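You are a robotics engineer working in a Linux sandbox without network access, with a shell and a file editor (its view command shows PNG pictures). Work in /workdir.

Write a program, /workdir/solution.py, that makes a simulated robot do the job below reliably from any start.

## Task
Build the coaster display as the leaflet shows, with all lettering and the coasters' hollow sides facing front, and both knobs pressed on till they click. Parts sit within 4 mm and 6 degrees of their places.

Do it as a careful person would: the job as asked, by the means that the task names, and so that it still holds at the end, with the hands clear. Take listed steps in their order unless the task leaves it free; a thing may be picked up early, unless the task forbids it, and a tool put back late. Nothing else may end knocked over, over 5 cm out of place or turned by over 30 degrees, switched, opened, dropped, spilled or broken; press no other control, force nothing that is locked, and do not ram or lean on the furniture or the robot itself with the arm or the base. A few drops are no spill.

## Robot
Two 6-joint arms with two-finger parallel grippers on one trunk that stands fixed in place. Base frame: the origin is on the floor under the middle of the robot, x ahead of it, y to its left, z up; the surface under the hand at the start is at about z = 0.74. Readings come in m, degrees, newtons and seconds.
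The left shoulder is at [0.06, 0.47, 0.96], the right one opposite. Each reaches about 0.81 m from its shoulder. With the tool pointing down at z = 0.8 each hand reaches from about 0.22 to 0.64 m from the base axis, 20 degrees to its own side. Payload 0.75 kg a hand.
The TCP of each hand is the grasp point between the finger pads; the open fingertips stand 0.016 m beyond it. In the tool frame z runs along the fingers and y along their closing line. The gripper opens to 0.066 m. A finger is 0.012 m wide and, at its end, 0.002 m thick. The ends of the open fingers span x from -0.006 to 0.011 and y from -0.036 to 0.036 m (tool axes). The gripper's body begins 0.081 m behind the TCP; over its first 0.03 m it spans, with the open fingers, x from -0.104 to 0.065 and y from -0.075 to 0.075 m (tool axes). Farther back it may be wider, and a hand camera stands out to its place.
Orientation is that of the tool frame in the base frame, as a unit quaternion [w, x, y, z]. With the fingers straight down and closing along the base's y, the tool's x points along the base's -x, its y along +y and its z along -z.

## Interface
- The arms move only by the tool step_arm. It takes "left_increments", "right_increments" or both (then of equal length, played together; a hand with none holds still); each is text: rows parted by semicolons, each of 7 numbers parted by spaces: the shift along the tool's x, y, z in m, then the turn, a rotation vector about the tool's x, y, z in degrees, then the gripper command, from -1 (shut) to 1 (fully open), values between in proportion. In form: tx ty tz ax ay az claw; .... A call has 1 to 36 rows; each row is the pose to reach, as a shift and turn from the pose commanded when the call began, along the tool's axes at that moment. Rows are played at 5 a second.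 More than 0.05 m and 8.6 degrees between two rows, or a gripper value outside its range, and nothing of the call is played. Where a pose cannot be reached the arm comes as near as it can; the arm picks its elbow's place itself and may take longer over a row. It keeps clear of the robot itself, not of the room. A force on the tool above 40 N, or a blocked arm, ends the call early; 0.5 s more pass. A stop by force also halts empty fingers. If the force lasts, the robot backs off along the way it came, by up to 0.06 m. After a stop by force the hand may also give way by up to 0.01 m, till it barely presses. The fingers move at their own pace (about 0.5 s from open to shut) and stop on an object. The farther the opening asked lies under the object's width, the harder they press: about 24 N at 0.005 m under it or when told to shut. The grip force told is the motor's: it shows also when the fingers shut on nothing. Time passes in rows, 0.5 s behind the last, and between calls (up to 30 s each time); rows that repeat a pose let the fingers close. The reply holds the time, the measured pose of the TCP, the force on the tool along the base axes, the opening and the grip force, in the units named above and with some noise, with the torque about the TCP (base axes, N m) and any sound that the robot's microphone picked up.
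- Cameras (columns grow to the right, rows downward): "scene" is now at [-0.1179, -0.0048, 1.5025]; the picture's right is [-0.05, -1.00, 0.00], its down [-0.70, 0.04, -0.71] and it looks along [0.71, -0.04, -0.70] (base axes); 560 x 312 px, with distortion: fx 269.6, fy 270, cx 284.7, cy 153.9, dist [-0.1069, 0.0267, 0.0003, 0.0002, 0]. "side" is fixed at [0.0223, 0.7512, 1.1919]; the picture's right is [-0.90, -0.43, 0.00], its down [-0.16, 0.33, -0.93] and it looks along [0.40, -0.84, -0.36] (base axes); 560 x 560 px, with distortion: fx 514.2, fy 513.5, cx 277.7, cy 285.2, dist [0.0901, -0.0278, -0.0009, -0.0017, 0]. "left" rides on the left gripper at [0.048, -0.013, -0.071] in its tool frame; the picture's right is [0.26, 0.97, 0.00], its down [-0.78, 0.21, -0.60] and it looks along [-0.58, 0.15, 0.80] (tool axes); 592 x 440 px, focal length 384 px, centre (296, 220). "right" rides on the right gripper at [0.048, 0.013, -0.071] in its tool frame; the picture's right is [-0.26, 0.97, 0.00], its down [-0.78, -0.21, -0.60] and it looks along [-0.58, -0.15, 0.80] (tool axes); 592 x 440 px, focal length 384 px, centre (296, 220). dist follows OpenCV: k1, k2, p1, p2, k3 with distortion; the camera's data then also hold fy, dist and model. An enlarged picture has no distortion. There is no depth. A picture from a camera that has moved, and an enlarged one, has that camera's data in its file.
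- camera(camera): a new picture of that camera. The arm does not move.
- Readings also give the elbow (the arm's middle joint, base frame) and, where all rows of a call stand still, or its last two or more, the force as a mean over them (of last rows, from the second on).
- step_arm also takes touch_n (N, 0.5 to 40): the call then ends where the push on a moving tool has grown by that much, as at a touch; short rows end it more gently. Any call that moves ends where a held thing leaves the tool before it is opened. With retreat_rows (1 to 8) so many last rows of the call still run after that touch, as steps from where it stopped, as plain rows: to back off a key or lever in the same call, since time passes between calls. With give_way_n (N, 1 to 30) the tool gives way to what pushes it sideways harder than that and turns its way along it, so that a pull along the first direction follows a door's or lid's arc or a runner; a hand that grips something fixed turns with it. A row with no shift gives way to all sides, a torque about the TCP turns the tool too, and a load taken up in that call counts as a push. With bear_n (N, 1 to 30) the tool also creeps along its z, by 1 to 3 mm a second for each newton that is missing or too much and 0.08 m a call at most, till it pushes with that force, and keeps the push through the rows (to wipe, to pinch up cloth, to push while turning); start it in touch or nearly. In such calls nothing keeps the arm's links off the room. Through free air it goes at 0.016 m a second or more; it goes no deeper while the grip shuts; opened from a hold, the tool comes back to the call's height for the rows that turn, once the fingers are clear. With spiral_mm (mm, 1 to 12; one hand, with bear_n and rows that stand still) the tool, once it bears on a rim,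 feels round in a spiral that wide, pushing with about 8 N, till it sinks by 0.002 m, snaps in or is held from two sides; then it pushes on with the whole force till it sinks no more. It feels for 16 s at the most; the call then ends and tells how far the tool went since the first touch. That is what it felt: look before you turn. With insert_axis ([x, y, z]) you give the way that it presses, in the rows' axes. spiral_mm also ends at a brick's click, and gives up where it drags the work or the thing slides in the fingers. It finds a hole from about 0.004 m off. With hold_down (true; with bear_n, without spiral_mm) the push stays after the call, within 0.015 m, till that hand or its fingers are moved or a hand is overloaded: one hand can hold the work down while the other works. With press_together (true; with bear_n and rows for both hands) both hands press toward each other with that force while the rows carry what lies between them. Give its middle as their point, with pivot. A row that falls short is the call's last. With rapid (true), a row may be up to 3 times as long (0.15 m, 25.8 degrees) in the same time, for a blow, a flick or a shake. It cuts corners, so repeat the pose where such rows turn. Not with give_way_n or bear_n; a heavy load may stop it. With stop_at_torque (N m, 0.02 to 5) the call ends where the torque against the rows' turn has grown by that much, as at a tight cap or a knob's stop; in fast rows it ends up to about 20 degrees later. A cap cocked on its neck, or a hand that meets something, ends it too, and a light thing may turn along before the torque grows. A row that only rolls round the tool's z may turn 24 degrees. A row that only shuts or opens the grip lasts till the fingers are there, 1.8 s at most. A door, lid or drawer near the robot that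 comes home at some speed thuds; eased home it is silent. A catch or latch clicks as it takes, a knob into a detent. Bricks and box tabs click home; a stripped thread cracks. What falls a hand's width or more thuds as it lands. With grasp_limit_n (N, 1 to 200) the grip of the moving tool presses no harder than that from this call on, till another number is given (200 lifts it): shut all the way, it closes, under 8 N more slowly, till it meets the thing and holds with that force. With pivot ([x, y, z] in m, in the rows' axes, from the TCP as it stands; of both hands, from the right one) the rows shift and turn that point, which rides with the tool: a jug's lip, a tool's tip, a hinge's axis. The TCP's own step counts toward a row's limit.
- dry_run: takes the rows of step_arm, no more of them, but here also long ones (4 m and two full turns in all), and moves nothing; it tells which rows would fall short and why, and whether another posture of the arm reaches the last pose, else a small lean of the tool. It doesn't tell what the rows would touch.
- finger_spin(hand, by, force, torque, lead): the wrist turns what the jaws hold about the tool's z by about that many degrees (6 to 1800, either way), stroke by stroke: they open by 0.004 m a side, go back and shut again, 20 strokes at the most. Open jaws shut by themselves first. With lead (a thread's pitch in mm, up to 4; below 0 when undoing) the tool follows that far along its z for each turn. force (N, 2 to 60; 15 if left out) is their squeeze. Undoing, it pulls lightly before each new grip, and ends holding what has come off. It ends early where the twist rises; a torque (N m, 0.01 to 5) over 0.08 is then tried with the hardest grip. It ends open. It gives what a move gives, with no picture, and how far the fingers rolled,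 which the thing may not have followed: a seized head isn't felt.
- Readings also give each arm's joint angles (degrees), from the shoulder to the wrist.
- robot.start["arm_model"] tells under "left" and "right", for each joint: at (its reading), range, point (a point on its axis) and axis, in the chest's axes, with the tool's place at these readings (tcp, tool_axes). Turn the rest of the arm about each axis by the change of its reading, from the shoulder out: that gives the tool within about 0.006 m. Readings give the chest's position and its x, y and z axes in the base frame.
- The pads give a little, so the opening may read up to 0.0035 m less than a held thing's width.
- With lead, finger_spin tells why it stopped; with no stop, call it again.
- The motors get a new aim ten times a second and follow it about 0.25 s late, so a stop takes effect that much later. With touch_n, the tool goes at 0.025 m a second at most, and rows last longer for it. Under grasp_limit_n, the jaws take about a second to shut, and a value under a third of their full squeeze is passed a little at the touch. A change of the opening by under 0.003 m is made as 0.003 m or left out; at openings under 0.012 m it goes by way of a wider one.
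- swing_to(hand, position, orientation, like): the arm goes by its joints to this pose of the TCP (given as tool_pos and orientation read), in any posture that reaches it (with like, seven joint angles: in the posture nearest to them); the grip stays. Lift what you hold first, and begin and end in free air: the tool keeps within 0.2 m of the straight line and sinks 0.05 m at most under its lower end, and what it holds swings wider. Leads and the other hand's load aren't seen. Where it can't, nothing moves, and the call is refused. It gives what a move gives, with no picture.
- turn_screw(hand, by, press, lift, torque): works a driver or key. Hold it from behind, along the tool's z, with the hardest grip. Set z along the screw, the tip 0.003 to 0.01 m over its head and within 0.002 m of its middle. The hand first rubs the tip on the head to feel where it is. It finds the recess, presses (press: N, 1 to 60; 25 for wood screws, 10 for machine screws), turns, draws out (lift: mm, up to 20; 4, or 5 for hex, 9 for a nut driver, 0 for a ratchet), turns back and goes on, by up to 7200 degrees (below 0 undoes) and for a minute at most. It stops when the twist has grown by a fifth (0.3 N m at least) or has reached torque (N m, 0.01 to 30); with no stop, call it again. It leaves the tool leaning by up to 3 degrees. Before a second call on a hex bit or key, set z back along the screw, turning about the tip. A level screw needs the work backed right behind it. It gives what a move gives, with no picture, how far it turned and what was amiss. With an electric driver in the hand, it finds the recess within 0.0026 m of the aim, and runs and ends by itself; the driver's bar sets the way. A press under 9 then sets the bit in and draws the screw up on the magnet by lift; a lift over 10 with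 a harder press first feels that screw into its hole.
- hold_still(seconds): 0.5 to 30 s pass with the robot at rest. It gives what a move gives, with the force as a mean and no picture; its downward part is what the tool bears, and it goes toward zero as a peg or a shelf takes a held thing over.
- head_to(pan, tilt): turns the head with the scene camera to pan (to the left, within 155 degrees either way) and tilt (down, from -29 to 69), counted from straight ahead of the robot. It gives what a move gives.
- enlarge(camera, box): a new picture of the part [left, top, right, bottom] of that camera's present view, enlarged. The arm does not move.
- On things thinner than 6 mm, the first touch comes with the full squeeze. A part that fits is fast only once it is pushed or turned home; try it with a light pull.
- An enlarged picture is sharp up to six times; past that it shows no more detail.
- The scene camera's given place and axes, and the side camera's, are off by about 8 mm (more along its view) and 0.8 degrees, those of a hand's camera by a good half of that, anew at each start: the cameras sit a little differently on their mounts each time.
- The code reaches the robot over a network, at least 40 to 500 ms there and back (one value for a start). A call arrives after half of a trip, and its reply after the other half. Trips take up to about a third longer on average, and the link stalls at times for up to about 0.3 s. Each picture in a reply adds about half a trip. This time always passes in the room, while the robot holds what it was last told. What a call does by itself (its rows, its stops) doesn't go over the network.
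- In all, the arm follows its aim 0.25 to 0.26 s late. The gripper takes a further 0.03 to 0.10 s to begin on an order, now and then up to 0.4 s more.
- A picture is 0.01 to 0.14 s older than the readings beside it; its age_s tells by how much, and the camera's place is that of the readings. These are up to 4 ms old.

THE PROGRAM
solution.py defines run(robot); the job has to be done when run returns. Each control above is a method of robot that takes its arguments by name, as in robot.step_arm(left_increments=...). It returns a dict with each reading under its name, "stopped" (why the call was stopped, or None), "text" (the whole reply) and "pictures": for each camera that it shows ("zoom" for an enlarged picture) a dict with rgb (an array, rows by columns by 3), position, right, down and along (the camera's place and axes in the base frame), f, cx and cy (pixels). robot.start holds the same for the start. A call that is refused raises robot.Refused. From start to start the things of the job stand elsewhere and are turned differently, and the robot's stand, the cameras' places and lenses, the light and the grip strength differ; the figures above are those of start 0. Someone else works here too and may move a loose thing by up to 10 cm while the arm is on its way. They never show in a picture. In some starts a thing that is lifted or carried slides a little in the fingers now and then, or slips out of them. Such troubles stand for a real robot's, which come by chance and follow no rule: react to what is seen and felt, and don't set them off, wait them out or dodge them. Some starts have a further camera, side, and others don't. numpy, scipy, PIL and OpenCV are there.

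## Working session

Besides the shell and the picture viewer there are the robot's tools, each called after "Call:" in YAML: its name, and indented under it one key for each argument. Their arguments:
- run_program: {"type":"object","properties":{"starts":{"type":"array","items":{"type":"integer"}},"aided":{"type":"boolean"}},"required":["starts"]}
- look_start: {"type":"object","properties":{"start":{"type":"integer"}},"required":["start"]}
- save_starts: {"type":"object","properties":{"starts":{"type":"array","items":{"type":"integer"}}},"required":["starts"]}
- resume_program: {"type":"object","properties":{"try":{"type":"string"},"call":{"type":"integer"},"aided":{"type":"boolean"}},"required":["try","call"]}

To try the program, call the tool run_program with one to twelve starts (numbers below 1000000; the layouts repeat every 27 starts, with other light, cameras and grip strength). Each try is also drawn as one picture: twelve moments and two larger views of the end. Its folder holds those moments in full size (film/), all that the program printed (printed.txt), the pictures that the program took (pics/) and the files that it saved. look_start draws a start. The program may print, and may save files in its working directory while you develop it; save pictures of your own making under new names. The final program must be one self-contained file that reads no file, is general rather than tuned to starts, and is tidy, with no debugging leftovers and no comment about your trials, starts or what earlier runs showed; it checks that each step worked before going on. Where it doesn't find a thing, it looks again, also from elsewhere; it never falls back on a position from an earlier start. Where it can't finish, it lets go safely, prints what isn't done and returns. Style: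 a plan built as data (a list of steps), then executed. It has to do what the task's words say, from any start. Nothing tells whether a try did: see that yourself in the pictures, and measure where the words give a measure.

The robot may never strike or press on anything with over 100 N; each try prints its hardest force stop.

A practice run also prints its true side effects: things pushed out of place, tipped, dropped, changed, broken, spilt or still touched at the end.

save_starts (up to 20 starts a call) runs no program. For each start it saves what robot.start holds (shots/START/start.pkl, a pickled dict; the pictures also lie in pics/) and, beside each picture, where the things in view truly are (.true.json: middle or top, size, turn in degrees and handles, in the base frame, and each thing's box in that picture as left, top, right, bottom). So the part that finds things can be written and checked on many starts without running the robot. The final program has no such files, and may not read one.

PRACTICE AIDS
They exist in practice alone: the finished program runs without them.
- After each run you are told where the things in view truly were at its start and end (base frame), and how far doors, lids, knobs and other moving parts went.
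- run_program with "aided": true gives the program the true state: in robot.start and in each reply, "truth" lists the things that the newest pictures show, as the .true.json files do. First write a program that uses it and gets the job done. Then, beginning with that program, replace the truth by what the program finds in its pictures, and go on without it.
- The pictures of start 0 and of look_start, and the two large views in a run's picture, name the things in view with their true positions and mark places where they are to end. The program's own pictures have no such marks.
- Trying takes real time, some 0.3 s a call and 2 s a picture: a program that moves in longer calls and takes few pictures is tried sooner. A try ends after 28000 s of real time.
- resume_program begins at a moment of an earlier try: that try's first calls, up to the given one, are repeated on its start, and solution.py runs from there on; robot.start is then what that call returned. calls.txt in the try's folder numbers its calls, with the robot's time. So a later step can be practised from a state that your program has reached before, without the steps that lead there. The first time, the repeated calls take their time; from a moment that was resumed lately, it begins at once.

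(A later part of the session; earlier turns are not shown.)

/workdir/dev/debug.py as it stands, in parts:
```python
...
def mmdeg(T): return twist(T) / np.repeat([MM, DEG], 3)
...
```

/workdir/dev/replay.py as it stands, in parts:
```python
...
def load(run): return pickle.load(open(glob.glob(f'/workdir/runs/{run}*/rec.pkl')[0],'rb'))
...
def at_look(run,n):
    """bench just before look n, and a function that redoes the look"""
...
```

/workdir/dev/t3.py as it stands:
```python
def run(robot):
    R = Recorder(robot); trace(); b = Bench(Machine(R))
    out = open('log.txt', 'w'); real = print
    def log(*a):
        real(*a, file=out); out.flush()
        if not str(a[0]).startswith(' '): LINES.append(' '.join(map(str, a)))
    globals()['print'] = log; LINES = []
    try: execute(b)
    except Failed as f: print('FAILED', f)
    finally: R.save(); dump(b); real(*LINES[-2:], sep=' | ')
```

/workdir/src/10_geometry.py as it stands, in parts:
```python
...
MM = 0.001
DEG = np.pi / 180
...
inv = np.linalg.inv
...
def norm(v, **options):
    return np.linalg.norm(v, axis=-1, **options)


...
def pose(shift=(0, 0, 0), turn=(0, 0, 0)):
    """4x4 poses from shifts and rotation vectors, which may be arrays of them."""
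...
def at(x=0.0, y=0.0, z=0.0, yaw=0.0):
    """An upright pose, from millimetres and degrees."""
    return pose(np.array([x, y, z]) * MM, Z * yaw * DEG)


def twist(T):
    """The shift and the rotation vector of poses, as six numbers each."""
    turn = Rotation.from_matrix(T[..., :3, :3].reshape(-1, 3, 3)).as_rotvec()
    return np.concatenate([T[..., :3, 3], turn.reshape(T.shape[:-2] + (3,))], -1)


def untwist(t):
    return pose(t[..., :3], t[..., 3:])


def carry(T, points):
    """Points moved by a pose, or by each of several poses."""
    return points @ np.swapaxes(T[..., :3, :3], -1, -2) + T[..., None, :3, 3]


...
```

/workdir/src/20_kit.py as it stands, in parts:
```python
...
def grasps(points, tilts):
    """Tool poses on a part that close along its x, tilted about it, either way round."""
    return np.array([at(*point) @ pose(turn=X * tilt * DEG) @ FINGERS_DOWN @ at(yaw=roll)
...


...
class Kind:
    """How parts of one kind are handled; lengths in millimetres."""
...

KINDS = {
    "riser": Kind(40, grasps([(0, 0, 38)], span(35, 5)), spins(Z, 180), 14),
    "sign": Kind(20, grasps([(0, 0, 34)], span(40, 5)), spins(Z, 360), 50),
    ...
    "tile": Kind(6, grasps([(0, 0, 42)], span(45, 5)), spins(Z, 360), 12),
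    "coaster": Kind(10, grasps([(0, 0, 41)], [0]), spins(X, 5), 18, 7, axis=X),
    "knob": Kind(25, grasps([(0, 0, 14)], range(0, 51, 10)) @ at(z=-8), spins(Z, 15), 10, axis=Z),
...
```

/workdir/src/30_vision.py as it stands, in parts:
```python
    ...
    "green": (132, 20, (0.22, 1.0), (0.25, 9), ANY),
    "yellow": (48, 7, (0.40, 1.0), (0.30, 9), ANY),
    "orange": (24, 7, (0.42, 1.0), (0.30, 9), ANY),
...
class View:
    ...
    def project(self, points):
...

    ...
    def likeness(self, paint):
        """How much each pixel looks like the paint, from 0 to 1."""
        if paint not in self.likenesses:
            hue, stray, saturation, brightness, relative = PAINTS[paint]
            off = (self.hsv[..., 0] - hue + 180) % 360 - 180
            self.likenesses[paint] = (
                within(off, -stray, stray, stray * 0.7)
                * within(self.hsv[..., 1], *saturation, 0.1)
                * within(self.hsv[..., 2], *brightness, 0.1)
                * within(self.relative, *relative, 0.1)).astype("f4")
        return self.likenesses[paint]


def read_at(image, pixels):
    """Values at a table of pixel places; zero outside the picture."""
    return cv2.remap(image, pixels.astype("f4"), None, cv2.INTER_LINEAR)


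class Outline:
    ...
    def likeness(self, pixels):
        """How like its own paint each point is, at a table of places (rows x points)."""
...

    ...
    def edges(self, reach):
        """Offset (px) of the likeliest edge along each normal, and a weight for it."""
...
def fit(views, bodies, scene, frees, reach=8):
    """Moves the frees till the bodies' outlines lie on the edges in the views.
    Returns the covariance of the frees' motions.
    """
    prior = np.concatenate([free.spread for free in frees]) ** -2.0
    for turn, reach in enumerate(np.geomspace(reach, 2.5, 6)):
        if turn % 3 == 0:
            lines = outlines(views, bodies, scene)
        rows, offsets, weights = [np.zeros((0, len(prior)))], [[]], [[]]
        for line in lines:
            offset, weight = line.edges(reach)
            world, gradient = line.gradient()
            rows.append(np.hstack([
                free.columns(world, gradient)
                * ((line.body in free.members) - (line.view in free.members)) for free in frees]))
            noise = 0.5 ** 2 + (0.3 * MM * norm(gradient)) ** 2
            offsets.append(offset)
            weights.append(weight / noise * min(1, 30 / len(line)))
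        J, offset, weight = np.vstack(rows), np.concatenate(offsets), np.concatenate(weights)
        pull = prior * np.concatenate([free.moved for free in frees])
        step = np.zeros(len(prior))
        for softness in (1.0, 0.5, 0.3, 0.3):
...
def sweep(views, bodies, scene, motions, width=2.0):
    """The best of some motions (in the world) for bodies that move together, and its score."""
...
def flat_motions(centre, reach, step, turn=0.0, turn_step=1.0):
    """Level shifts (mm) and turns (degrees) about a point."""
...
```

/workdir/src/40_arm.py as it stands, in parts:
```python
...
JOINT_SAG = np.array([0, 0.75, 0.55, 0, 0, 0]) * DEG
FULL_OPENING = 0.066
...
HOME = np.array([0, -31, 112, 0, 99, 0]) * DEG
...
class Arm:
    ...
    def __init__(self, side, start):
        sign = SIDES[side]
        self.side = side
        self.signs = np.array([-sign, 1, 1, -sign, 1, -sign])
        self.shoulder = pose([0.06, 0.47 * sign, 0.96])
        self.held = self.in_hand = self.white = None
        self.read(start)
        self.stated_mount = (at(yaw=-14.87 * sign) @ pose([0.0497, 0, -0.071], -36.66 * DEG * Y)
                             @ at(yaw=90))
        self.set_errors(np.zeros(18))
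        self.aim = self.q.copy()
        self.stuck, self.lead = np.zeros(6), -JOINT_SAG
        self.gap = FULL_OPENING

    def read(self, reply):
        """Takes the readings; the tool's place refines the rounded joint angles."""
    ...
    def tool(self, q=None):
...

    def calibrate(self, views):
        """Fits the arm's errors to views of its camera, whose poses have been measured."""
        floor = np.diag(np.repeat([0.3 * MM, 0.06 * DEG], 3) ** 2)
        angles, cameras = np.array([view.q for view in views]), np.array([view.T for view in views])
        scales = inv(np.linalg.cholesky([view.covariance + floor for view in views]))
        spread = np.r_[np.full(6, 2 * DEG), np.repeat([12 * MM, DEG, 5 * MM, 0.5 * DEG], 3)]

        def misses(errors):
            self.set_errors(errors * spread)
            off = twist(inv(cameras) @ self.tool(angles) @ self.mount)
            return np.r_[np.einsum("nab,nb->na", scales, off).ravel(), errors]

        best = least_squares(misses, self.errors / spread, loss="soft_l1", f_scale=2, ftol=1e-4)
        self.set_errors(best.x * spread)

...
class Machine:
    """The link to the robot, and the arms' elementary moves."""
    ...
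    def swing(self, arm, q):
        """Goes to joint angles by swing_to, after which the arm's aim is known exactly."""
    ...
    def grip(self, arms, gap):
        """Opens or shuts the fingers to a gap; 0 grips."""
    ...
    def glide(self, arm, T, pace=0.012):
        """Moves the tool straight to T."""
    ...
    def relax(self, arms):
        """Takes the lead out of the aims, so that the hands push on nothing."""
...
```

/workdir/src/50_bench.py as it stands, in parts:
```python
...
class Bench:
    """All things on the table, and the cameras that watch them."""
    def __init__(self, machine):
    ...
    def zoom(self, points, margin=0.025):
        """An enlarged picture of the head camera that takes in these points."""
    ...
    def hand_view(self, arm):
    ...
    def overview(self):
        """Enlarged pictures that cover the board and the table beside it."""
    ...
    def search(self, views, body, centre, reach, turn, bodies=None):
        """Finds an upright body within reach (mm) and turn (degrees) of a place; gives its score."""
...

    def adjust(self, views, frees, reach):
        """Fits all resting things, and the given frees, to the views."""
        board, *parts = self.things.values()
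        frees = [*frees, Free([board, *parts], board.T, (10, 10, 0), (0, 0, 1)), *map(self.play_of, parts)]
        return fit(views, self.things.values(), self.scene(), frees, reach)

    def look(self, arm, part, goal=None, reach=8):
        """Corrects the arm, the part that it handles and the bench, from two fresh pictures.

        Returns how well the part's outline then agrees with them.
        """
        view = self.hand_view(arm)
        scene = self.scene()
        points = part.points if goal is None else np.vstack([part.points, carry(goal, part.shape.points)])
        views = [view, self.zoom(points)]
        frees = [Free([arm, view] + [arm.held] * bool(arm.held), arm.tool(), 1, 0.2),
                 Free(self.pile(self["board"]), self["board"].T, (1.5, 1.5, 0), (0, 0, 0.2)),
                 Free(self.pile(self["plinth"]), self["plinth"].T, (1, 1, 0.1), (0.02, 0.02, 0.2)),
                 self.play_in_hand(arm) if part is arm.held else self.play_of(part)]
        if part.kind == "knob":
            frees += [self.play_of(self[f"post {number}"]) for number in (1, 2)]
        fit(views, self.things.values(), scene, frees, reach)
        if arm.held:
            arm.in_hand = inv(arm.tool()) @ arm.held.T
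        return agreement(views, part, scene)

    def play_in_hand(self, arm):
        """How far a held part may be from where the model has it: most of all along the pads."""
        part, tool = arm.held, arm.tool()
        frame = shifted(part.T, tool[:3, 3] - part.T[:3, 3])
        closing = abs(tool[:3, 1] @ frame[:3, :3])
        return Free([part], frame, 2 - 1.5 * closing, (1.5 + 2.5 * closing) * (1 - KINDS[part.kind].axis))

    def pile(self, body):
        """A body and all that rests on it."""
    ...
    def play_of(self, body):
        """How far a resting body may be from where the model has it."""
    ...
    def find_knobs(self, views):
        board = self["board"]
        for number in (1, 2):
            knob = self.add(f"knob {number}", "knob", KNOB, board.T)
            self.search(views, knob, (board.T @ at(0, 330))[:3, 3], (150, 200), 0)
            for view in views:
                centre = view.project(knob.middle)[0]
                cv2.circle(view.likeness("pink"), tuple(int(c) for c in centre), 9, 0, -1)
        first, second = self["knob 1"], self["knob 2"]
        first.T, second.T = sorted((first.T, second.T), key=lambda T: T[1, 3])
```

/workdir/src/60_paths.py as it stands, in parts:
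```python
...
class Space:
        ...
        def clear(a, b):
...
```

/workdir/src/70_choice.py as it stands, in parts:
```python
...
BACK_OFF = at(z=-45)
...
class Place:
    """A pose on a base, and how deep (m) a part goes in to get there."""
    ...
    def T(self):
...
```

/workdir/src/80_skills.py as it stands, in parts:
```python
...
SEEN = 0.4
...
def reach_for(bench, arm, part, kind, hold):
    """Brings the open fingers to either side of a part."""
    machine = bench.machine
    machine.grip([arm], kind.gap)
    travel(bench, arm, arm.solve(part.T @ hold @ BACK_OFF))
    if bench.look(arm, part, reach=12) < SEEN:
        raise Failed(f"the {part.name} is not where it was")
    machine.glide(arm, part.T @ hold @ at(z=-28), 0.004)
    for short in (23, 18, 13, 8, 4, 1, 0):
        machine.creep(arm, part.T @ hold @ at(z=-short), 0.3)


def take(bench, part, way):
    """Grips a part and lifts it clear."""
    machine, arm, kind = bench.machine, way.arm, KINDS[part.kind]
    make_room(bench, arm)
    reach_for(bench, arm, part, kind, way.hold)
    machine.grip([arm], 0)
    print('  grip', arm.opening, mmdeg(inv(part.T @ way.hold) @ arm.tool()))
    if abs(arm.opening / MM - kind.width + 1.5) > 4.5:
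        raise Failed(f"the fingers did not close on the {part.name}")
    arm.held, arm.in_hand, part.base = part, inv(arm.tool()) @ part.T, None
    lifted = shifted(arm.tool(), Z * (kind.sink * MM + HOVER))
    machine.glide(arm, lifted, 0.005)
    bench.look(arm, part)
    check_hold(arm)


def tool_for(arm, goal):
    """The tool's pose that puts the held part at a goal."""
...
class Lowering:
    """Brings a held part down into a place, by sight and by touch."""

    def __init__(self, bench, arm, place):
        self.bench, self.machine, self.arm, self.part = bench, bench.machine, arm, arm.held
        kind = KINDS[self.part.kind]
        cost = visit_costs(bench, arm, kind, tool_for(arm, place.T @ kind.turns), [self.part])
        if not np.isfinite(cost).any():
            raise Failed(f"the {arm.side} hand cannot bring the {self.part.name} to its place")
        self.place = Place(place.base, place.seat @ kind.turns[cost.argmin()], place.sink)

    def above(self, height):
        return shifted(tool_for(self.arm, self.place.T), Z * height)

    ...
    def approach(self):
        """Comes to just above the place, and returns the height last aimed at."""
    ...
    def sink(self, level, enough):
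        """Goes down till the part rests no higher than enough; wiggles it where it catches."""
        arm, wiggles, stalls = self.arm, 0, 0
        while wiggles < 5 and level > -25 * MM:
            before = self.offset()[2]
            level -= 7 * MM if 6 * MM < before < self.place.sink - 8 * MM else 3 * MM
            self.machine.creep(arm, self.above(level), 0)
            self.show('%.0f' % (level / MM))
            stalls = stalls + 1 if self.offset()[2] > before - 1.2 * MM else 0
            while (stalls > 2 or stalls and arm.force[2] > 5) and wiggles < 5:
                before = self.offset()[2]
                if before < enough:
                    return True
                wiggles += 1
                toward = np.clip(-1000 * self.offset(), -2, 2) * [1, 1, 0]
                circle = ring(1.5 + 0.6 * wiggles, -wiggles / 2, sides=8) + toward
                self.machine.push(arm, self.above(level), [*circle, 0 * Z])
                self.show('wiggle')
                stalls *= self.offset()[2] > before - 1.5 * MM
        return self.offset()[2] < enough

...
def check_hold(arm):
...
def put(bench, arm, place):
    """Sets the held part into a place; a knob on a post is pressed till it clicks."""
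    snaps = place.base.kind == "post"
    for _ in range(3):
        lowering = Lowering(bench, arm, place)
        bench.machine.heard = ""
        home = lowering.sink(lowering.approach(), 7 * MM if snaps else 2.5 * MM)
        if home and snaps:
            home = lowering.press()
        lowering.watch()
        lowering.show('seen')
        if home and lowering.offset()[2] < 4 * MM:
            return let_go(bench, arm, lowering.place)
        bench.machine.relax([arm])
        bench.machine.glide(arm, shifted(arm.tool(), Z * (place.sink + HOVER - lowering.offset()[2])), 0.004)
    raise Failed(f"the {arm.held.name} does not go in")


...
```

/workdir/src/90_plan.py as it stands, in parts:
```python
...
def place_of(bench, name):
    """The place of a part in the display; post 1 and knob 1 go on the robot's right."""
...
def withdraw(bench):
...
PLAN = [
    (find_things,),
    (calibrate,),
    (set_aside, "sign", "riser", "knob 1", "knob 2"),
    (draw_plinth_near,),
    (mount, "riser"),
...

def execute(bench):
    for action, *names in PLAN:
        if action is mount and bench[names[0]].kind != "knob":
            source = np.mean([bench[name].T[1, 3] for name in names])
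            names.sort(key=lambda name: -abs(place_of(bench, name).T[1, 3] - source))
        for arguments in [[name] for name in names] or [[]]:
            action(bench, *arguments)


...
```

```bash
cd /workdir && python - <<'EOF'
def sub(f,a,b):
    s=open(f).read(); assert s.count(a)==1,(f,a,s.count(a)); open(f,'w').write(s.replace(a,b))
sub('src/20_kit.py','''KINDS = {
''','''# A coaster is held by its rim on one side and by its back on the other, so it leans in the pads.
COASTER_GRASPS = at(z=41) @ pose(turn=-Y * 4 * DEG) @ grasps([(0, 0, 0)], [0])
KINDS = {
''')
sub('src/20_kit.py','Kind(10, grasps([(0, 0, 41)], [0]), spins','Kind(10, COASTER_GRASPS, spins')
sub('src/30_vision.py','"yellow": (48, 7, (0.40, 1.0)','"yellow": (53, 10, (0.22, 1.0)')
sub('src/30_vision.py','''            offset, weight = line.edges(reach)
            world, gradient = line.gradient()
''','''            world, gradient = line.gradient()
            offset, weight = line.edges(reach * max(1, np.median(norm(gradient)) * MM / 3))
''')
sub('src/40_arm.py','self.held = self.in_hand = self.white = None','self.held = self.hold = self.in_hand = self.white = None')
sub('src/40_arm.py','''    def calibrate(self, views):''','''    def square_held(self):
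        """The pads centre and square a held part, so it can be off its hold only along them."""
        self.in_hand = untwist(twist(self.in_hand @ self.hold) * [1, 0, 1, 0, 1, 0]) @ inv(self.hold)

    def calibrate(self, views):''')
sub('src/50_bench.py','''        view = self.hand_view(arm)
        scene = self.scene()
''','''        view = self.hand_view(arm)
        if arm.held:
            arm.square_held()
        scene = self.scene()
''')
sub('src/50_bench.py','2 - 1.5 * closing, (1.5 + 2.5 * closing)','2 - 1.6 * closing, (1 + 3 * closing)')
sub('src/80_skills.py','''    arm.held, arm.in_hand, part.base = part, inv(arm.tool()) @ part.T, None
''','''    arm.held, arm.hold, arm.in_hand, part.base = part, way.hold, inv(arm.tool()) @ part.T, None
''')
EOF
cat > dev/x.py <<'EOF'
exec(open('/workdir/dev/replay.py').read())
prev=None
for n in [41,42,43,44,45,46,47,53,54,55,56,59,60,61,62,65,66,67,68,71,72,73,74,75,76,77,78,79,80]:
    b,arm,part,a,k=at_look('019',n)
    if not arm.held: continue
    if prev is None or prev[0]!=part.name:
        holds=KINDS[part.kind].holds.reshape(-1,4,4); hold=holds[norm(twist(arm.in_hand@holds)*[100,100,100,1,1,1]).argmin()]
    else: arm.in_hand=prev[1]
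    arm.hold=hold; A=arm.tool()
    r=b.look(arm,part,*a,**k); prev=(part.name,arm.in_hand)
    print(n,part.name,'%.2f'%r,mmdeg(arm.in_hand@hold),(arm.tool()-A)[:3,3]/MM)
EOF
python dev/x.py
```

```text
41 black tile 0.75 [-0.14 -0.33 -0.23  0.02 -0.05 -0.22] [ 1.13  0.26 -0.06]
42 black tile 0.69 [-1.74 -0.14  1.08  0.01  0.08 -0.27] [-0.43  0.12  0.73]
43 black tile 0.52 [-2.09 -0.42 -1.02  2.59  0.45 -0.23] [ 0.37 -0.06 -0.31]
44 black tile 0.71 [-1.73 -0.17  0.47  0.06 -0.18 -0.23] [ 0.74  0.19 -0.36]
45 black tile 0.44 [-1.46 -0.17  0.73  0.35  0.43 -0.16] [-0.26 -0.39  1.18]
46 black tile 0.46 [-2.02 -0.08  1.18  0.13  0.49 -0.22] [ 0.32  0.01 -0.15]
47 black tile 0.75 [-2.22 -0.06  1.23  0.01  0.5  -0.15] [ 0.39 -0.23  0.32]
53 purple coaster 0.92 [ 2.15 -0.19 -0.37  1.69 -0.05 -0.42] [-0.1  -1.15  0.2 ]
54 purple coaster 1.00 [ 1.09 -0.12 -0.2   0.31 -0.02 -0.37] [-0.93 -1.09 -1.19]
55 purple coaster 1.00 [ 1.35 -0.06 -0.39  0.33  0.   -0.31] [-0.69 -1.06  0.  ]
56 purple coaster 1.00 [ 1.39 -0.12 -0.3   0.66  0.01 -0.17] [-0.62 -0.93  0.02]
59 blue coaster 0.95 [ 0.94  0.36 -1.03  1.18 -0.08 -0.48] [-0.76 -0.85  0.95]
60 blue coaster 1.00 [ 0.26  0.05  0.14  0.87 -0.06 -0.28] [-0.35 -1.17  0.06]
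61 blue coaster 1.00 [ 0.36  0.07  0.02  0.8  -0.04 -0.22] [-0.58 -0.94  0.36]
62 blue coaster 1.00 [ 0.37  0.01  0.1   1.18 -0.04  0.02] [-0.48 -1.    0.02]
65 green coaster 0.77 [ 1.59 -0.12 -1.27 -1.08  0.25 -0.46] [-0.55 -0.85  0.31]
66 green coaster 0.97 [ 1.76 -0.08 -1.87 -0.34  0.28 -0.44] [-0.46 -1.41  0.1 ]
67 green coaster 0.98 [ 1.49 -0.02 -1.82 -0.29  0.31 -0.45] [-0.46 -0.66  0.72]
68 green coaster 0.96 [ 1.62  0.06 -2.1  -0.08  0.34 -0.31] [-0.7  -0.97 -0.37]
71 yellow coaster 0.92 [ 1.9  -0.04  0.39  0.65 -0.02 -0.39] [-0.5  -1.07  1.01]
72 yellow coaster 0.72 [ 1.52 -0.19  0.64  0.19 -0.01 -0.17] [-0.59 -0.97  0.12]
73 yellow coaster 0.76 [ 1.16 -0.28  1.02  0.23 -0.   -0.07] [-0.46 -0.66  0.87]
74 yellow coaster 0.73 [ 4.82 -0.36 -0.97 -0.3  -0.    0.01] [-0.54 -0.04  0.61]
75 yellow coaster 0.75 [ 5.31 -0.38 -1.51 -0.88  0.03 -0.46] [-0.32 -0.9   1.32]
76 yellow coaster 0.68 [ 4.72 -0.52 -1.08 -1.    0.05 -0.39] [-0.93 -0.78 -0.54]
77 yellow coaster 0.69 [ 5.84 -0.33 -2.38 -0.71  0.04  0.2 ] [-0.78 -0.31  0.35]
78 yellow coaster 0.73 [ 6.61 -0.37 -3.19 -1.28  0.06 -0.41] [-0.85 -0.63  0.84]
79 yellow coaster 0.75 [ 6.63 -0.48 -2.92 -1.37  0.09 -0.46] [-0.14 -1.44  0.48]
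80 yellow coaster 0.87 [10.68  0.4  -8.99  1.8   0.1   0.22] [-0.3  -0.25  2.39]
```

```bash
cd /workdir && python - <<'EOF'
def sub(f,a,b):
    s=open(f).read(); assert s.count(a)==1,(f,a,s.count(a)); open(f,'w').write(s.replace(a,b))
F='src/80_skills.py'
sub(F,'''    def __init__(self, bench, arm, place):
        self.bench, self.machine, self.arm, self.part = bench, bench.machine, arm, arm.held
''','''    def __init__(self, bench, arm, place, aside):
        self.bench, self.machine, self.arm, self.part = bench, bench.machine, arm, arm.held
        self.aside = place.T[:3, :2] @ aside * MM
''')
sub(F,"self.place.T), Z * height)","self.place.T), self.aside + Z * height)")
sub(F,'''                if before < enough:
                    return True
''','''                if before < min(enough, (2.5 + 1.5 * wiggles) * MM):
                    return True
''')
sub(F,'''    for _ in range(3):
        lowering = Lowering(bench, arm, place)
        bench.machine.heard = ""
        home = lowering.sink(lowering.approach(), 7 * MM if snaps else 2.5 * MM)
''','''    enough = 7 * MM if snaps else np.clip(0.4 * place.sink, 4 * MM, 6 * MM)
    for aside in ((0, 0), (0, 0), (2.5, 0), (-2.5, 0), (0, 2.5), (0, -2.5)):
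        lowering = Lowering(bench, arm, place, aside)
        bench.machine.heard = ""
        home = lowering.sink(lowering.approach(), enough)
''')
sub(F,"if home and lowering.offset()[2] < 4 * MM:","if home and lowering.offset()[2] < enough + 1 * MM:")
sub(F,'''    take(bench, part, way)
    put(bench, way.arm, way.place)
''','''    origin = take(bench, part, way)
    try:
        put(bench, way.arm, way.place)
    except Failed as trouble:
        print('back:', trouble)
        if way.arm.held:
            put(bench, way.arm, origin)
        raise
''')
sub(F,'''    """Grips a part and lifts it clear."""''','''    """Grips a part and lifts it clear; returns the place that it came from."""''')
sub(F,'''    arm.held, arm.hold,''','''    origin = Place(part.base, inv(part.base.T) @ part.T, kind.sink * MM * (not bench.is_loose(part)))
    arm.held, arm.hold,''')
sub(F,'''    bench.look(arm, part)
    check_hold(arm)

''','''    bench.look(arm, part)
    check_hold(arm)
    return origin

''')
sub(F,'''    if bench.look(arm, part, reach=12) < SEEN:
''','''    if bench.is_loose(part) and bench.follow(part) or bench.look(arm, part, reach=12) < SEEN:
''')
F='src/50_bench.py'
sub(F,'''    def adjust(self, views''','''    def is_loose(self, body):
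        """Whether a thing merely stands on something, where anyone may move it."""
        if body.kind == "knob":
            return body.base is not None and body.base.kind != "post"
        return body.kind in ("plinth", "riser", "sign") and body.base in (self["board"], self.table)

    def follow(self, body):
        """Looks for a loose thing around its place in the model; tells whether it has been moved."""
        before, riders = body.T, self.pile(body)[1:]
        views = [self.zoom(body.points, 0.12)]
        scene = self.scene()
        for twin in self.things.values():
            if twin.kind == body.kind == "knob" and twin is not body:
                views[0].blot(twin)
        staying = sweep(views, [body], scene, flat_motions(body.middle, (4, 4), 1))[1]
        moved = self.search(views, body, before[:3, 3], (115, 115), 36 * (body.kind != "knob"))
        print('   follow', body.name, '%.2f %.2f' % (staying, moved), mmdeg(inv(before) @ body.T))
        if moved < 0.3 or moved < staying or norm(body.points - carry(before, body.shape.points)).max() < 7 * MM:
            body.T = before
            return False
        fit(views, [body], scene, [self.play_of(body)])
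        for rider in riders:
            rider.T = body.T @ inv(before) @ rider.T
        return True

    def review(self):
        """Brings the whole model up to date, with the hands out of the way."""
        for body in self.things.values():
            if self.is_loose(body):
                self.follow(body)
        views = self.overview()
        self.adjust(views, [], 8)
        return views

    def adjust(self, views''')
sub(F,'''                centre = view.project(knob.middle)[0]
                cv2.circle(view.likeness("pink"), tuple(int(c) for c in centre), 9, 0, -1)
''','''                view.blot(knob)
''')
sub('src/30_vision.py','''        return self.likenesses[paint]

''','''        return self.likenesses[paint]

    def blot(self, body):
        """Takes a body's paint out of the picture, so that it is not mistaken for its twin."""
        outline = cv2.convexHull(self.project(body.points)[0].round().astype(np.int32))
        cv2.fillConvexPoly(self.likeness(body.shape.paint[0]), outline, 0)

''')
F='src/90_plan.py'
s=open(F).read()
s=s[:s.index('def execute')]+'''def recover(bench):
    """Frees the hands, takes them home and looks again where things are."""
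    machine = bench.machine
    for arm in bench.arms:
        if abs(arm.q - HOME).max() > 5 * DEG:
            machine.relax([arm])
            machine.grip([arm], min(FULL_OPENING, max(arm.gap, arm.opening + 14 * MM)))
            arm.held = None
            machine.glide(arm, arm.tool() @ BACK_OFF, 0.008)
            machine.swing(arm, arm.q - JOINT_SAG)
    withdraw(bench)
    bench.review()


def execute(bench):
    for action, *names in PLAN:
        if action is mount and bench[names[0]].kind != "knob":
            source = np.mean([bench[name].T[1, 3] for name in names])
            names.sort(key=lambda name: -abs(place_of(bench, name).T[1, 3] - source))
        for arguments in [[name] for name in names] or [[]]:
            for tries_left in (2, 1, 0):
                try:
                    action(bench, *arguments)
                    break
                except Failed as trouble:
                    print("TROUBLE", trouble, len(bench.machine.robot.log))
                    recover(bench)
                    if not tries_left:
                        raise


def run(robot):
    execute(Bench(Machine(robot)))
'''
open(F,'w').write(s)
s=open('dev/t3.py').read()
s=s.replace("real(*LINES[-2:], sep=' | ')","real(*[l[:110] for l in LINES[:-1] if l.startswith(('TROUBLE', 'back'))], LINES[-1], sep=' | ')")
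open('dev/t3.py','w').write(s)
EOF
grep -n "def span" -A4 src/10_geometry.py; dev/build.sh debug t3
```

```text
88:def span(limit, step):
89-    """Values from -limit to limit, zero among them."""
90-    count = int(limit / step + 1e-6)
91-    return np.arange(-count, count + 1) * step
92-
1749 solution.py
```

Call:
run_program:
  starts: [1,0,3]
  aided: true

```text
start 1: the program ran to its end; ended at 1702 s after 889 calls; force stops 0; side effects: none; picture: runs/020_start1/film.png
truly, at the start (base frame, m): terrazzo display plinth middle [0.557, -0.004, 0.777], turned -90.0 degrees; slotted oak riser middle [0.432, -0.005, 0.771], turned -90.0 degrees; purple display coaster middle [0.446, -0.325, 0.8], turned -90.0 degrees; blue display coaster middle [0.608, -0.308, 0.8], turned -90.0 degrees; green display coaster middle [0.338, -0.325, 0.8], turned -90.0 degrees; yellow display coaster middle [0.5, -0.309, 0.8], turned -90.0 degrees; orange display coaster middle [0.392, -0.309, 0.8], turned -90.0 degrees; red display coaster middle [0.554, -0.324, 0.8], turned -90.0 degrees; sign post middle [0.585, 0.336, 0.852], turned -90.0 degrees; sign post middle [0.586, 0.266, 0.852], turned -90.0 degrees; header sign middle [0.352, -0.005, 0.769], turned -90.0 degrees; black price tile middle [0.406, 0.3, 0.774], turned -90.0 degrees; white price tile middle [0.346, 0.3, 0.774], turned -90.0 degrees; post knob middle [0.478, 0.375, 0.762], turned -154.0 degrees; post knob middle [0.496, 0.245, 0.762], turned 140.0 degrees; coaster display work board middle [0.472, -0.005, 0.753], turned -90.0 degrees
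truly, at the end (base frame, m): terrazzo display plinth middle [0.381, 0.001, 0.777], turned -89.0 degrees; slotted oak riser middle [0.418, 0.001, 0.813], turned -89.0 degrees; purple display coaster middle [0.416, 0.105, 0.868], turned -89.0 degrees; blue display coaster middle [0.418, 0.004, 0.868], turned -89.0 degrees; green display coaster middle [0.42, -0.103, 0.868], turned -89.0 degrees; yellow display coaster middle [0.367, 0.104, 0.823], turned -89.0 degrees; orange display coaster middle [0.369, 0.002, 0.823], turned -89.0 degrees; red display coaster middle [0.371, -0.105, 0.823], turned -89.0 degrees; sign post middle [0.413, 0.184, 0.871], turned 125.0 degrees; sign post middle [0.421, -0.179, 0.893], turned -153.0 degrees; header sign middle [0.415, 0.006, 0.954], turned -89.0 degrees; black price tile middle [0.332, 0.052, 0.8], turned -89.0 degrees; white price tile middle [0.334, -0.053, 0.8], turned -89.0 degrees; post knob middle [0.477, 0.375, 0.762], turned -154.0 degrees; post knob middle [0.418, -0.171, 0.998], turned 110.0 degrees
back: the knob 1 slipped out of the fingers | TROUBLE the knob 1 slipped out of the fingers 839 | TROUBLE the knob 1 is not where it was 857 | TROUBLE the knob 1 is not where it was 875 | FAILED the knob 1 is not where it was

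start 0: the program ran to its end; ended at 1271 s after 909 calls; force stops 0; side effects: none; picture: runs/020_start0/film.png
truly, at the start (base frame, m): terrazzo display plinth middle [0.497, -0.014, 0.777], turned -91.0 degrees; slotted oak riser middle [0.377, -0.093, 0.771], turned 85.0 degrees; purple display coaster middle [0.379, -0.332, 0.8], turned -91.0 degrees; blue display coaster middle [0.542, -0.318, 0.8], turned -91.0 degrees; green display coaster middle [0.271, -0.33, 0.8], turned -91.0 degrees; yellow display coaster middle [0.434, -0.317, 0.8], turned -91.0 degrees; orange display coaster middle [0.326, -0.315, 0.8], turned -91.0 degrees; red display coaster middle [0.487, -0.334, 0.8], turned -91.0 degrees; sign post middle [0.532, 0.326, 0.852], turned -91.0 degrees; sign post middle [0.531, 0.256, 0.852], turned -91.0 degrees; header sign middle [0.292, -0.01, 0.769], turned -91.0 degrees; black price tile middle [0.352, 0.294, 0.774], turned -91.0 degrees; white price tile middle [0.292, 0.295, 0.774], turned -91.0 degrees; post knob middle [0.428, 0.332, 0.762], turned -123.0 degrees; post knob middle [0.441, 0.257, 0.762], turned -91.0 degrees; coaster display work board middle [0.412, -0.012, 0.753], turned -91.0 degrees
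truly, at the end (base frame, m): terrazzo display plinth middle [0.377, -0.001, 0.777], turned -86.0 degrees; slotted oak riser middle [0.414, 0.002, 0.813], turned 94.0 degrees; purple display coaster middle [0.407, 0.107, 0.868], turned -86.0 degrees; blue display coaster middle [0.414, 0.005, 0.868], turned -86.0 degrees; green display coaster middle [0.421, -0.101, 0.868], turned -86.0 degrees; yellow display coaster middle [0.358, 0.101, 0.823], turned -86.0 degrees; orange display coaster middle [0.364, 0.0, 0.823], turned -86.0 degrees; red display coaster middle [0.372, -0.105, 0.823], turned -86.0 degrees; sign post middle [0.401, 0.184, 0.871], turned -138.0 degrees; sign post middle [0.426, -0.178, 0.893], turned -143.0 degrees; header sign middle [0.413, 0.006, 0.954], turned -86.0 degrees; black price tile middle [0.325, 0.048, 0.8], turned -86.0 degrees; white price tile middle [0.332, -0.057, 0.8], turned -86.0 degrees; post knob middle [0.426, 0.332, 0.762], turned -123.0 degrees; post knob middle [0.426, -0.17, 0.998], turned -40.0 degrees
TROUBLE the fingers did not close on the knob 1 750 | back: the knob 1 slipped out of the fingers | TROUBLE the knob 1 slipped out of the fingers 877 | TROUBLE the knob 1 is not where it was 895 | FAILED the knob 1 is not where it was

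start 3: the program ran to its end; ended at 1604 s after 966 calls; force stops 1, the hardest at 45 N; side effects: none; picture: runs/020_start3/film.png
truly, at the start (base frame, m): terrazzo display plinth middle [0.546, 0.003, 0.777], turned -89.0 degrees; slotted oak riser middle [0.421, 0.001, 0.771], turned -89.0 degrees; purple display coaster middle [0.44, -0.319, 0.8], turned -89.0 degrees; blue display coaster middle [0.601, -0.3, 0.8], turned -89.0 degrees; green display coaster middle [0.332, -0.321, 0.8], turned -89.0 degrees; yellow display coaster middle [0.493, -0.302, 0.8], turned -89.0 degrees; orange display coaster middle [0.385, -0.304, 0.8], turned -89.0 degrees; red display coaster middle [0.548, -0.317, 0.8], turned -89.0 degrees; sign post middle [0.57, 0.344, 0.852], turned -89.0 degrees; sign post middle [0.571, 0.274, 0.852], turned -89.0 degrees; header sign middle [0.341, -0.001, 0.769], turned -89.0 degrees; black price tile middle [0.39, 0.305, 0.774], turned -89.0 degrees; white price tile middle [0.33, 0.304, 0.774], turned -89.0 degrees; post knob middle [0.481, 0.317, 0.762], turned 106.0 degrees; post knob middle [0.481, 0.272, 0.762], turned -89.0 degrees; coaster display work board middle [0.461, 0.002, 0.753], turned -89.0 degrees
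truly, at the end (base frame, m): terrazzo display plinth middle [0.37, -0.005, 0.777], turned -90.0 degrees; slotted oak riser middle [0.407, -0.004, 0.813], turned -90.0 degrees; purple display coaster middle [0.407, 0.104, 0.868], turned -90.0 degrees; blue display coaster middle [0.408, -0.007, 0.868], turned -90.0 degrees; green display coaster middle [0.408, -0.108, 0.868], turned -90.0 degrees; yellow display coaster middle [0.359, 0.099, 0.823], turned -90.0 degrees; orange display coaster middle [0.358, -0.002, 0.823], turned -90.0 degrees; red display coaster middle [0.358, -0.109, 0.823], turned -90.0 degrees; sign post middle [0.407, 0.178, 0.871], turned 80.0 degrees; sign post middle [0.403, -0.182, 0.892], turned -143.0 degrees; header sign middle [0.402, 0.001, 0.954], turned -91.0 degrees; black price tile middle [0.322, 0.048, 0.8], turned -90.0 degrees; white price tile middle [0.322, -0.058, 0.8], turned -90.0 degrees; post knob middle [0.479, 0.317, 0.762], turned 106.0 degrees; post knob middle [0.395, -0.177, 0.998], turned -167.0 degrees
TROUBLE the move was stopped: stopped in row 6 (left hand): the force on the tool passed its limit at 45 N (th | back: the knob 1 slipped out of the fingers | TROUBLE the knob 1 slipped out of the fingers 916 | TROUBLE the knob 1 is not where it was 934 | TROUBLE the knob 1 is not where it was 952 | FAILED the knob 1 is not where it was
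```

```bash
cd /workdir && awk '/^knob 1/,/^FAILED/' runs/020_start1/log.txt | cut -c1-130 | head -70; cat > dev/x.py <<'EOF'
exec(open('/workdir/dev/replay.py').read())
import re
for run in ('020_start1','020_start0','020_start3'):
    s,L=load(run)
    for i,(n,k,r) in enumerate(L):
        t=r['text']
        m=[l for l in t.split('\n') if re.search('sound|click|thud|heard|micro',l,re.I)]
        if m or r.get('stopped'): print(run,i,m,r.get('stopped'))
EOF
python dev/x.py | cut -c1-260
```

```text
knob 1 left 4.48 731
   follow knob 1 0.98 0.96 [-1.52 -1.48  0.   -0.   -0.    0.  ]
   look 88 knob 1 0.97 part [-0.49  0.19  0.   -0.    0.    0.07] arm [ 0.83 -0.34 -0.48]
  grip 0.024 [-1.7  -1.49  0.69 -0.14 -0.18  0.26]
   look 89 knob 1 0.75 part [-4.58  3.21 23.56  1.88  1.39 -0.24] arm [0.46 0.24 0.26]
   look 90 knob 1 0.50 part [-157.85 -111.38   55.02   -0.53   -4.18  -74.3 ] arm [ 0.33  0.6  -1.26]
   look 91 knob 1 0.50 part [ -6.64   1.5  -28.43  -0.86   1.41   0.95] arm [ 1.07  0.11 -0.19]
   entry [-0.51 -2.48  2.34 -0.19  0.37 -0.1 ] [-3.4  2.3  2.9]
   0 [-0.03 -2.21  2.37 -0.17  0.29 -0.1 ] [-2.9  4.4  7. ]
   look 92 knob 1 0.46 part [ 1.28 -1.35 -5.98 -0.65 -0.05 -0.58] arm [ 0.83 -0.16  0.05]
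   seen [ 0.26 -1.55  2.65 -0.37  0.02 -0.04] [-2.9  4.4  7. ]
   look 93 knob 1 0.81 part [ 0.71 -3.35 -0.01 -0.    0.    0.16] arm [-0.16 -0.22  0.78]
  left 0.81331676 [ 0.7  -3.14 -0.   -0.    0.   -0.  ]
knob 1 right 2.62 768
   follow knob 1 0.00 0.00 [  81.86 -152.68   -0.18    0.08   -0.02   -0.  ]
   look 94 knob 1 0.68 part [ 1.49 -0.13  0.03  0.    0.    0.04] arm [ 0.91 -1.5  -1.07]
  grip 0.0237 [ 0.21 -1.57  0.69  0.14  0.12  0.05]
   look 95 knob 1 0.80 part [ 3.71 -2.17 20.54 -0.92 -0.76 -0.16] arm [-0.67 -1.99  1.11]
   look 96 knob 1 0.62 part [324.25   2.66 181.98   0.92   3.23  35.31] arm [-0.89 -0.76 -0.01]
   look 97 knob 1 0.62 part [  3.57  -5.23 -14.68  -1.33  -2.92  -0.06] arm [-0.37 -1.59  0.19]
   entry [ 1.08  0.45 13.42  0.41 -0.24 -0.2 ] [2.2 1.  0.1]
   7 [ 0.53  0.04 12.11  0.38 -0.27 -0.24] [0.5 0.8 1.5]
   4 [-0.49 -0.03  8.93  0.63 -0.17 -0.04] [1.  0.6 1.3]
   1 [-0.92 -0.64  6.39  0.6  -0.19  0.05] [0.6 0.7 1. ]
   -2 [-0.26 -0.52  3.47  0.48 -0.21 -0.13] [1.  1.3 1.6]
   -5 [ 0.32 -0.01  1.83  0.7  -0.35 -0.23] [ 0.3 -0.6  1.3]
   -8 [ 0.51  1.24  1.66  0.98 -0.32 -0.35] [1.  0.5 3.9]
   -11 [ 0.22  2.33  1.41  1.36 -0.21 -0.5 ] [ 0.1 -0.9  6. ]
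   press 5 False [-2.19 -0.78  1.24  0.45  0.34 -0.2 ] [-2.3 -0.4  5.5]
   press 10 False [-1.28 -1.63  0.91  0.17  0.17 -0.3 ] [-0.1  0.4  8.9]
   press 15 False [-0.8  -1.33  0.73  0.26  0.09 -0.38] [ 0.4  0.  14.1]
   press 20 False [-0.91 -1.58 -0.49  0.12  0.11 -0.28] [ 0.2  0.9 16.4]
   press 25 False [-0.42 -1.63 -0.59  0.14 -0.1  -0.26] [ 0.   0.3 24. ]
   press 30 False [-0.27 -1.65 -0.99  0.16 -0.12 -0.31] [ 0.9  1.2 26.9]
   look 98 knob 1 0.63 part [ -1.98  -1.29 -18.81   1.48  -0.04  -0.28] arm [-0.98 -0.06  0.8 ]
   seen [-0.03  0.27  1.28  0.12 -0.31 -0.25] [ 0.9  1.2 26.9]
   look 99 knob 1 0.68 part [-9.15  2.6  22.05  1.12  0.14 15.59] arm [-0.36 -0.63  0.72]
   entry [ 0.3   8.46 20.99  3.11 -1.3  -0.19] [-1.   0.9 26.1]
   -5 [-1.06  1.5  -3.43  0.35 -0.01 -0.36] [ 0.4  2.4 16.5]
   -8 [-0.99  1.68 -4.32  0.43 -0.05 -0.42] [ 1.1  2.  17. ]
   press 5 False [-2.57 -0.81 -7.33 -0.58  0.51 -0.36] [-1.4  3.  14. ]
   press 10 False [ -3.11  -2.56 -12.09  -1.64   0.95  -0.16] [ 0.5  1.7 15.7]
   press 15 False [ -2.36  -3.85 -16.95  -2.21   0.98  -0.06] [ 2.5  4.6 15.7]
   press 20 False [ -4.47 -10.62 -34.22  -4.64   1.71   0.45] [ 3.4  4.  10.9]
   press 25 False [ -4.6  -10.57 -34.32  -4.63   1.69   0.55] [ 2.1  3.3 14.5]
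   press 30 False [ -4.81 -11.81 -36.93  -4.96   1.7    0.57] [ 2.2  2.6 17.8]
   look 100 knob 1 0.00 part [  3.69 -15.48 -71.36  -4.42   0.8   -0.61] arm [-1.04 -0.6   0.62]
back: the knob 1 slipped out of the fingers
TROUBLE the knob 1 slipped out of the fingers 839
   follow plinth 0.89 0.57 [ 1.5  -0.05  0.   -0.01 -0.08 -0.  ]
   follow knob 2 0.93 0.92 [ 1.5  -0.03  0.   -0.   -0.    0.  ]
knob 1 right 0.08 853
   look 101 knob 1 0.00 part [-0.01 -0.   -0.   -0.   -0.   -0.  ] arm [ 0.04 -0.95 -0.07]
TROUBLE the knob 1 is not where it was 857
   follow plinth 0.86 0.57 [ 0.    0.    0.   -0.01 -0.08 -0.  ]
   follow knob 2 0.91 0.91 [-0.  0.  0. -0. -0. -0.]
knob 1 right 0.30 871
   look 102 knob 1 0.01 part [ 0. -0.  0. -0. -0.  0.] arm [ 0.14 -1.13  0.19]
TROUBLE the knob 1 is not where it was 875
   follow plinth 0.86 0.57 [ 0.    0.    0.   -0.01 -0.07  0.  ]
   follow knob 2 0.92 0.92 [ 0.  0. -0. -0. -0.  0.]
FAILED the knob 1 is not where it was
020_start1 808 ['heard: snap'] None
020_start0 840 ['heard: snap'] None
020_start3 184 [] stopped in row 6 (left hand): the force on the tool passed its limit at 45 N (the readings are from after the stop); the commanded pose is now the measured one
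020_start3 881 ['heard: snap'] None
```

```bash
cd /workdir && cat > dev/x.py <<'EOF'
exec(open('/workdir/dev/replay.py').read())
for run,c in (('020_start1',808),('020_start0',840),('020_start3',881)):
    s,L=load(run)
    print(run,[(i,r['right_wrist_force'][2],r['right_tool_pos'][2]) for i,(n,k,r) in enumerate(L) if c-3<=i<=c+1 and n=='step_arm'])
print(L[881][2]['text']); print(L[881][2].keys())
for i in range(172,187):
    n,k,r=L[i]; print(i,n,[len(v.split(';')) for v in k.values() if isinstance(v,str)],r.get('left_wrist_force'),r.get('left_tool_pos'),r.get('right_wrist_force'),r.get('right_tool_pos'))
EOF
python dev/x.py | cut -c1-260; head -40 runs/020_start3/log.txt | cut -c1-150;  awk '/^knob 1/,/^TROUBLE/' runs/020_start0/log.txt | cut -c1-130 | head -8
```

```text
020_start1 [(805, 5.5, 0.9848), (806, 8.9, 0.9845), (807, 14.1, 0.9843), (808, 16.4, 0.9831), (809, 24.0, 0.983)]
020_start0 [(837, 8.7, 0.9858), (838, 7.8, 0.985), (839, 10.6, 0.9849), (840, 14.4, 0.9842), (841, 19.1, 0.984)]
020_start3 [(878, 7.7, 0.9884), (879, 10.1, 0.9882), (880, 11.9, 0.9879), (881, 16.6, 0.9869), (882, 20.4, 0.9865)]
t: 1492.9
left_tool_pos: [0.2508, 0.4709, 1.096]
left_orientation: [0.005, 0.0, 1.0, 0.0]
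left_wrist_force: [-0.8, 0.2, 0.5]
left_moment: [0.0, -0.06, 0.02]
left_opening: 0.0431
left_grasp_force: 0.1
left_joint angles: [-0.2, -31.7, 0.0, 112.2, 0.0, 98.9, -0.3]
left_elbow: [-0.047, 0.4699, 1.2469]
right_tool_pos: [0.4079, -0.1882, 0.9869]
right_orientation: [0.237, -0.665, 0.672, 0.223]
right_wrist_force: [-1.5, -0.9, 16.6]
right_moment: [0.17, -0.02, 0.02]
right_opening: 0.0237
right_grasp_force: 25.8
right_joint angles: [24.8, 7.4, 0.0, 103.2, 40.6, 57.4, -83.4]
right_elbow: [0.1489, -0.429, 1.2501]
right joints allow a turn about the tool's z of: [250.0, -90.0]
chest position: [-0.0, 0.0002, 0.9601]
chest axes: [[1.0, 0.0, 0.0002], [0.0, 1.0, -0.0001], [-0.0002, 0.0001, 1.0]]
head pan, tilt: [0.1, 51.9]
heard: snap
stops so far: 1, the hardest at 45 N
dict_keys(['stopped', 'text', 't', 'left_tool_pos', 'left_orientation', 'left_wrist_force', 'left_moment', 'left_opening', 'left_grasp_force', 'left_joint angles', 'left_elbow', 'right_tool_pos', 'right_orientation', 'right_wrist_force', 'right_moment', 'right
172 step_arm [4] [-8.2, 11.3, 5.9] [0.587, 0.0847, 0.799] [-3.2, -1.5, 1.3] [0.5842, -0.0607, 0.813]
173 step_arm [4, 4] [-9.0, 13.0, 5.7] [0.5868, 0.0843, 0.7985] [-2.6, -3.8, 3.2] [0.5839, -0.0605, 0.8129]
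174 step_arm [5, 5] [2.8, -1.3, -2.5] [0.5755, 0.0852, 0.7957] [18.0, 12.9, -7.4] [0.5802, -0.0631, 0.8134]
175 step_arm [7, 7] [6.6, -0.2, -2.6] [0.5677, 0.087, 0.7968] [15.1, 7.4, -6.7] [0.5766, -0.0654, 0.8133]
176 step_arm [5, 5] [7.2, 1.9, -1.7] [0.561, 0.0884, 0.7968] [18.1, 6.7, -6.7] [0.575, -0.0664, 0.8136]
177 step_arm [5, 5] [8.1, 3.9, -2.0] [0.5562, 0.0896, 0.7976] [16.9, 3.4, -5.2] [0.5729, -0.0675, 0.8136]
178 step_arm [4, 4] [7.6, 7.9, -0.5] [0.5501, 0.0907, 0.7974] [19.0, 0.8, -5.6] [0.5718, -0.0678, 0.8138]
179 step_arm [5, 5] [6.0, 9.7, -0.6] [0.5406, 0.0868, 0.796] [16.4, -4.2, -4.7] [0.5687, -0.0689, 0.814]
180 step_arm [7, 7] [2.6, 9.0, 0.7] [0.5233, 0.0764, 0.7961] [19.7, -4.0, -4.4] [0.5664, -0.07, 0.814]
181 step_arm [15, 15] [3.3, -2.8, -3.3] [0.4921, 0.0496, 0.7974] [11.2, -10.8, -2.9] [0.5565, -0.0713, 0.8146]
182 step_arm [36, 36] [9.9, -5.2, 7.4] [0.4579, 0.049, 0.7981] [10.0, -11.3, 0.7] [0.553, -0.0709, 0.8148]
183 step_arm [36, 36] [14.3, -5.0, 33.4] [0.4606, 0.0762, 0.8027] [10.0, -10.2, -2.0] [0.5518, -0.0705, 0.8158]
184 step_arm [36, 36] [-1.5, 1.1, 1.5] [0.4584, 0.0767, 0.8036] [2.4, 1.6, -2.6] [0.5525, -0.0713, 0.8144]
185 step_arm [3] [-2.8, 1.3, 0.7] [0.4586, 0.0764, 0.8038] [0.8, 1.4, -1.7] [0.5526, -0.0713, 0.8144]
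186 step_arm [4] [-0.1, -0.6, 3.2] [0.46, 0.0732, 0.8082] [1.7, 0.7, -1.2] [0.5526, -0.0713, 0.8143]
sign right 0.19 72
   follow sign 0.96 0.96 [ 0.  0.  0.  0. -0. -0.]
   look 0 sign 0.99 part [-0.09  0.05  0.    0.   -0.   -0.02] arm [0.26 0.69 0.08]
  grip 0.0197 [-0.01  0.02 -0.54  0.08  0.04  0.06]
   look 1 sign 0.99 part [-2.04 -5.04 52.61 -0.33  0.87 -0.33] arm [0.66 0.96 0.56]
   look 2 sign 0.99 part [ 139.29 -440.17  -29.84   -0.77   -1.56   90.32] arm [ 0.5   0.3  -0.27]
   look 3 sign 0.98 part [ -0.09   7.89 -24.03   0.77   0.35  -0.03] arm [0.39 0.59 0.05]
   entry [-0.02  1.22  1.94 -0.    0.12  0.12] [-0.1  0.1  0.1]
   0 [ 1.37  3.12 -0.98  0.46 -0.18 -0.17] [-1.9 -0.3  2. ]
   -3 [ 1.27  3.01 -1.11  0.49 -0.18 -0.18] [-6.2 -0.1  7.7]
   look 4 sign 0.98 part [ 2.12  1.03 -8.24 -0.19 -0.31 -0.19] arm [0.38 0.65 0.38]
   seen [ 1.99  2.13 -0.6  -0.07 -0.26 -0.16] [-6.2 -0.1  7.7]
   look 5 sign 1.00 part [ 1.95  2.48 -0.    0.    0.   -0.15] arm [ 0.45  0.34 -0.21]
  left 1.0 [ 1.95  2.48 -0.    0.    0.   -0.15]
riser right 0.10 109
   follow riser 1.00 1.00 [ 0.  0.  0. -0. -0. -0.]
   look 6 riser 1.00 part [ 0.05 -0.04  0.    0.    0.    0.01] arm [ 0.09  0.93 -0.79]
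  grip 0.0398 [ 0.56 -0.56  0.49  0.04 -0.03 -0.11]
   look 7 riser 0.97 part [-3.91 -5.17 16.27 -0.4   1.26 -0.1 ] arm [0.28 0.94 1.07]
   look 8 riser 0.97 part [  57.89 -498.94    3.77   -1.6    -1.87   90.25] arm [ 0.47  0.25 -0.42]
   look 9 riser 0.96 part [ -1.39   6.8  -23.44   1.43  -0.14   0.13] arm [ 0.6   0.72 -0.04]
   entry [ 0.19  2.17  1.04  0.39 -0.1   0.16] [-3.6  0.8 -1.4]
   0 [ 0.1   2.36 -0.25  0.52 -0.11  0.15] [-5.   0.5 -0.1]
   -3 [-0.22  1.74 -0.49  0.39  0.19 -0.11] [-3.3  0.2  5.7]
   look 10 riser 0.96 part [ 0.39 -0.55 -8.59 -0.55 -0.08 -0.43] arm [ 0.28  0.51 -0.11]
   seen [ 0.45  1.23 -0.52 -0.14 -0.06 -0.15] [-3.3  0.2  5.7]
   look 11 riser 0.99 part [ 0.78  1.48 -0.   -0.    0.   -0.25] arm [0.67 0.91 0.13]
  left 0.98888063 [ 0.78  1.48 -0.   -0.    0.   -0.25]
left [1.0, 1.5]
right [1.4, 1.5]
   follow plinth 0.92 0.91 [ 0.  0.  0.  0. -0.  0.]
   look 12 plinth 0.97 part [-0.66  0.16  0.01  0.   -0.   -0.07] arm [-0.77  0.25 -1.9 ]
   follow plinth 0.95 0.95 [ 0. -0.  0.  0. -0.  0.]
   look 13 plinth 0.92 part [ 0.31 -0.65 -0.03  0.   -0.   -0.07] arm [0.96 1.21 0.63]
[0.0, 0.0078]
TROUBLE the move was stopped: stopped in row 6 (left hand): the force on the tool passed its limit at 45 N (the readings are from after the stop); the
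   follow riser 1.00 1.00 [1.53 1.47 0.   0.   0.   0.  ]
   follow sign 0.92 0.92 [ 0.  0.  0. -0. -0.  0.]
   follow plinth 0.19 0.90 [ 35.42  20.8    0.     0.     0.   -33.5 ]
   follow knob 1 0.80 0.77 [-1.5   0.04 -0.   -0.   -0.    0.  ]
knob 1 left 4.45 736
   follow knob 1 0.84 0.81 [-1.47 -1.53  0.    0.    0.   -0.  ]
   look 88 knob 1 0.96 part [-0.49  0.23  0.    0.   -0.   -0.01] arm [-0.55 -0.64 -1.02]
  grip 0.0 [ 0.44 -0.32  1.6  -0.07  0.22  0.16]
TROUBLE the fingers did not close on the knob 1 750
knob 1 left 4.48 765
   follow knob 1 0.85 0.81 [-2.96 -1.57  0.   -0.    0.    0.  ]
   look 89 knob 1 0.88 part [-0.21  0.16  0.    0.   -0.    0.03] arm [ 0.04  0.02 -0.59]
```

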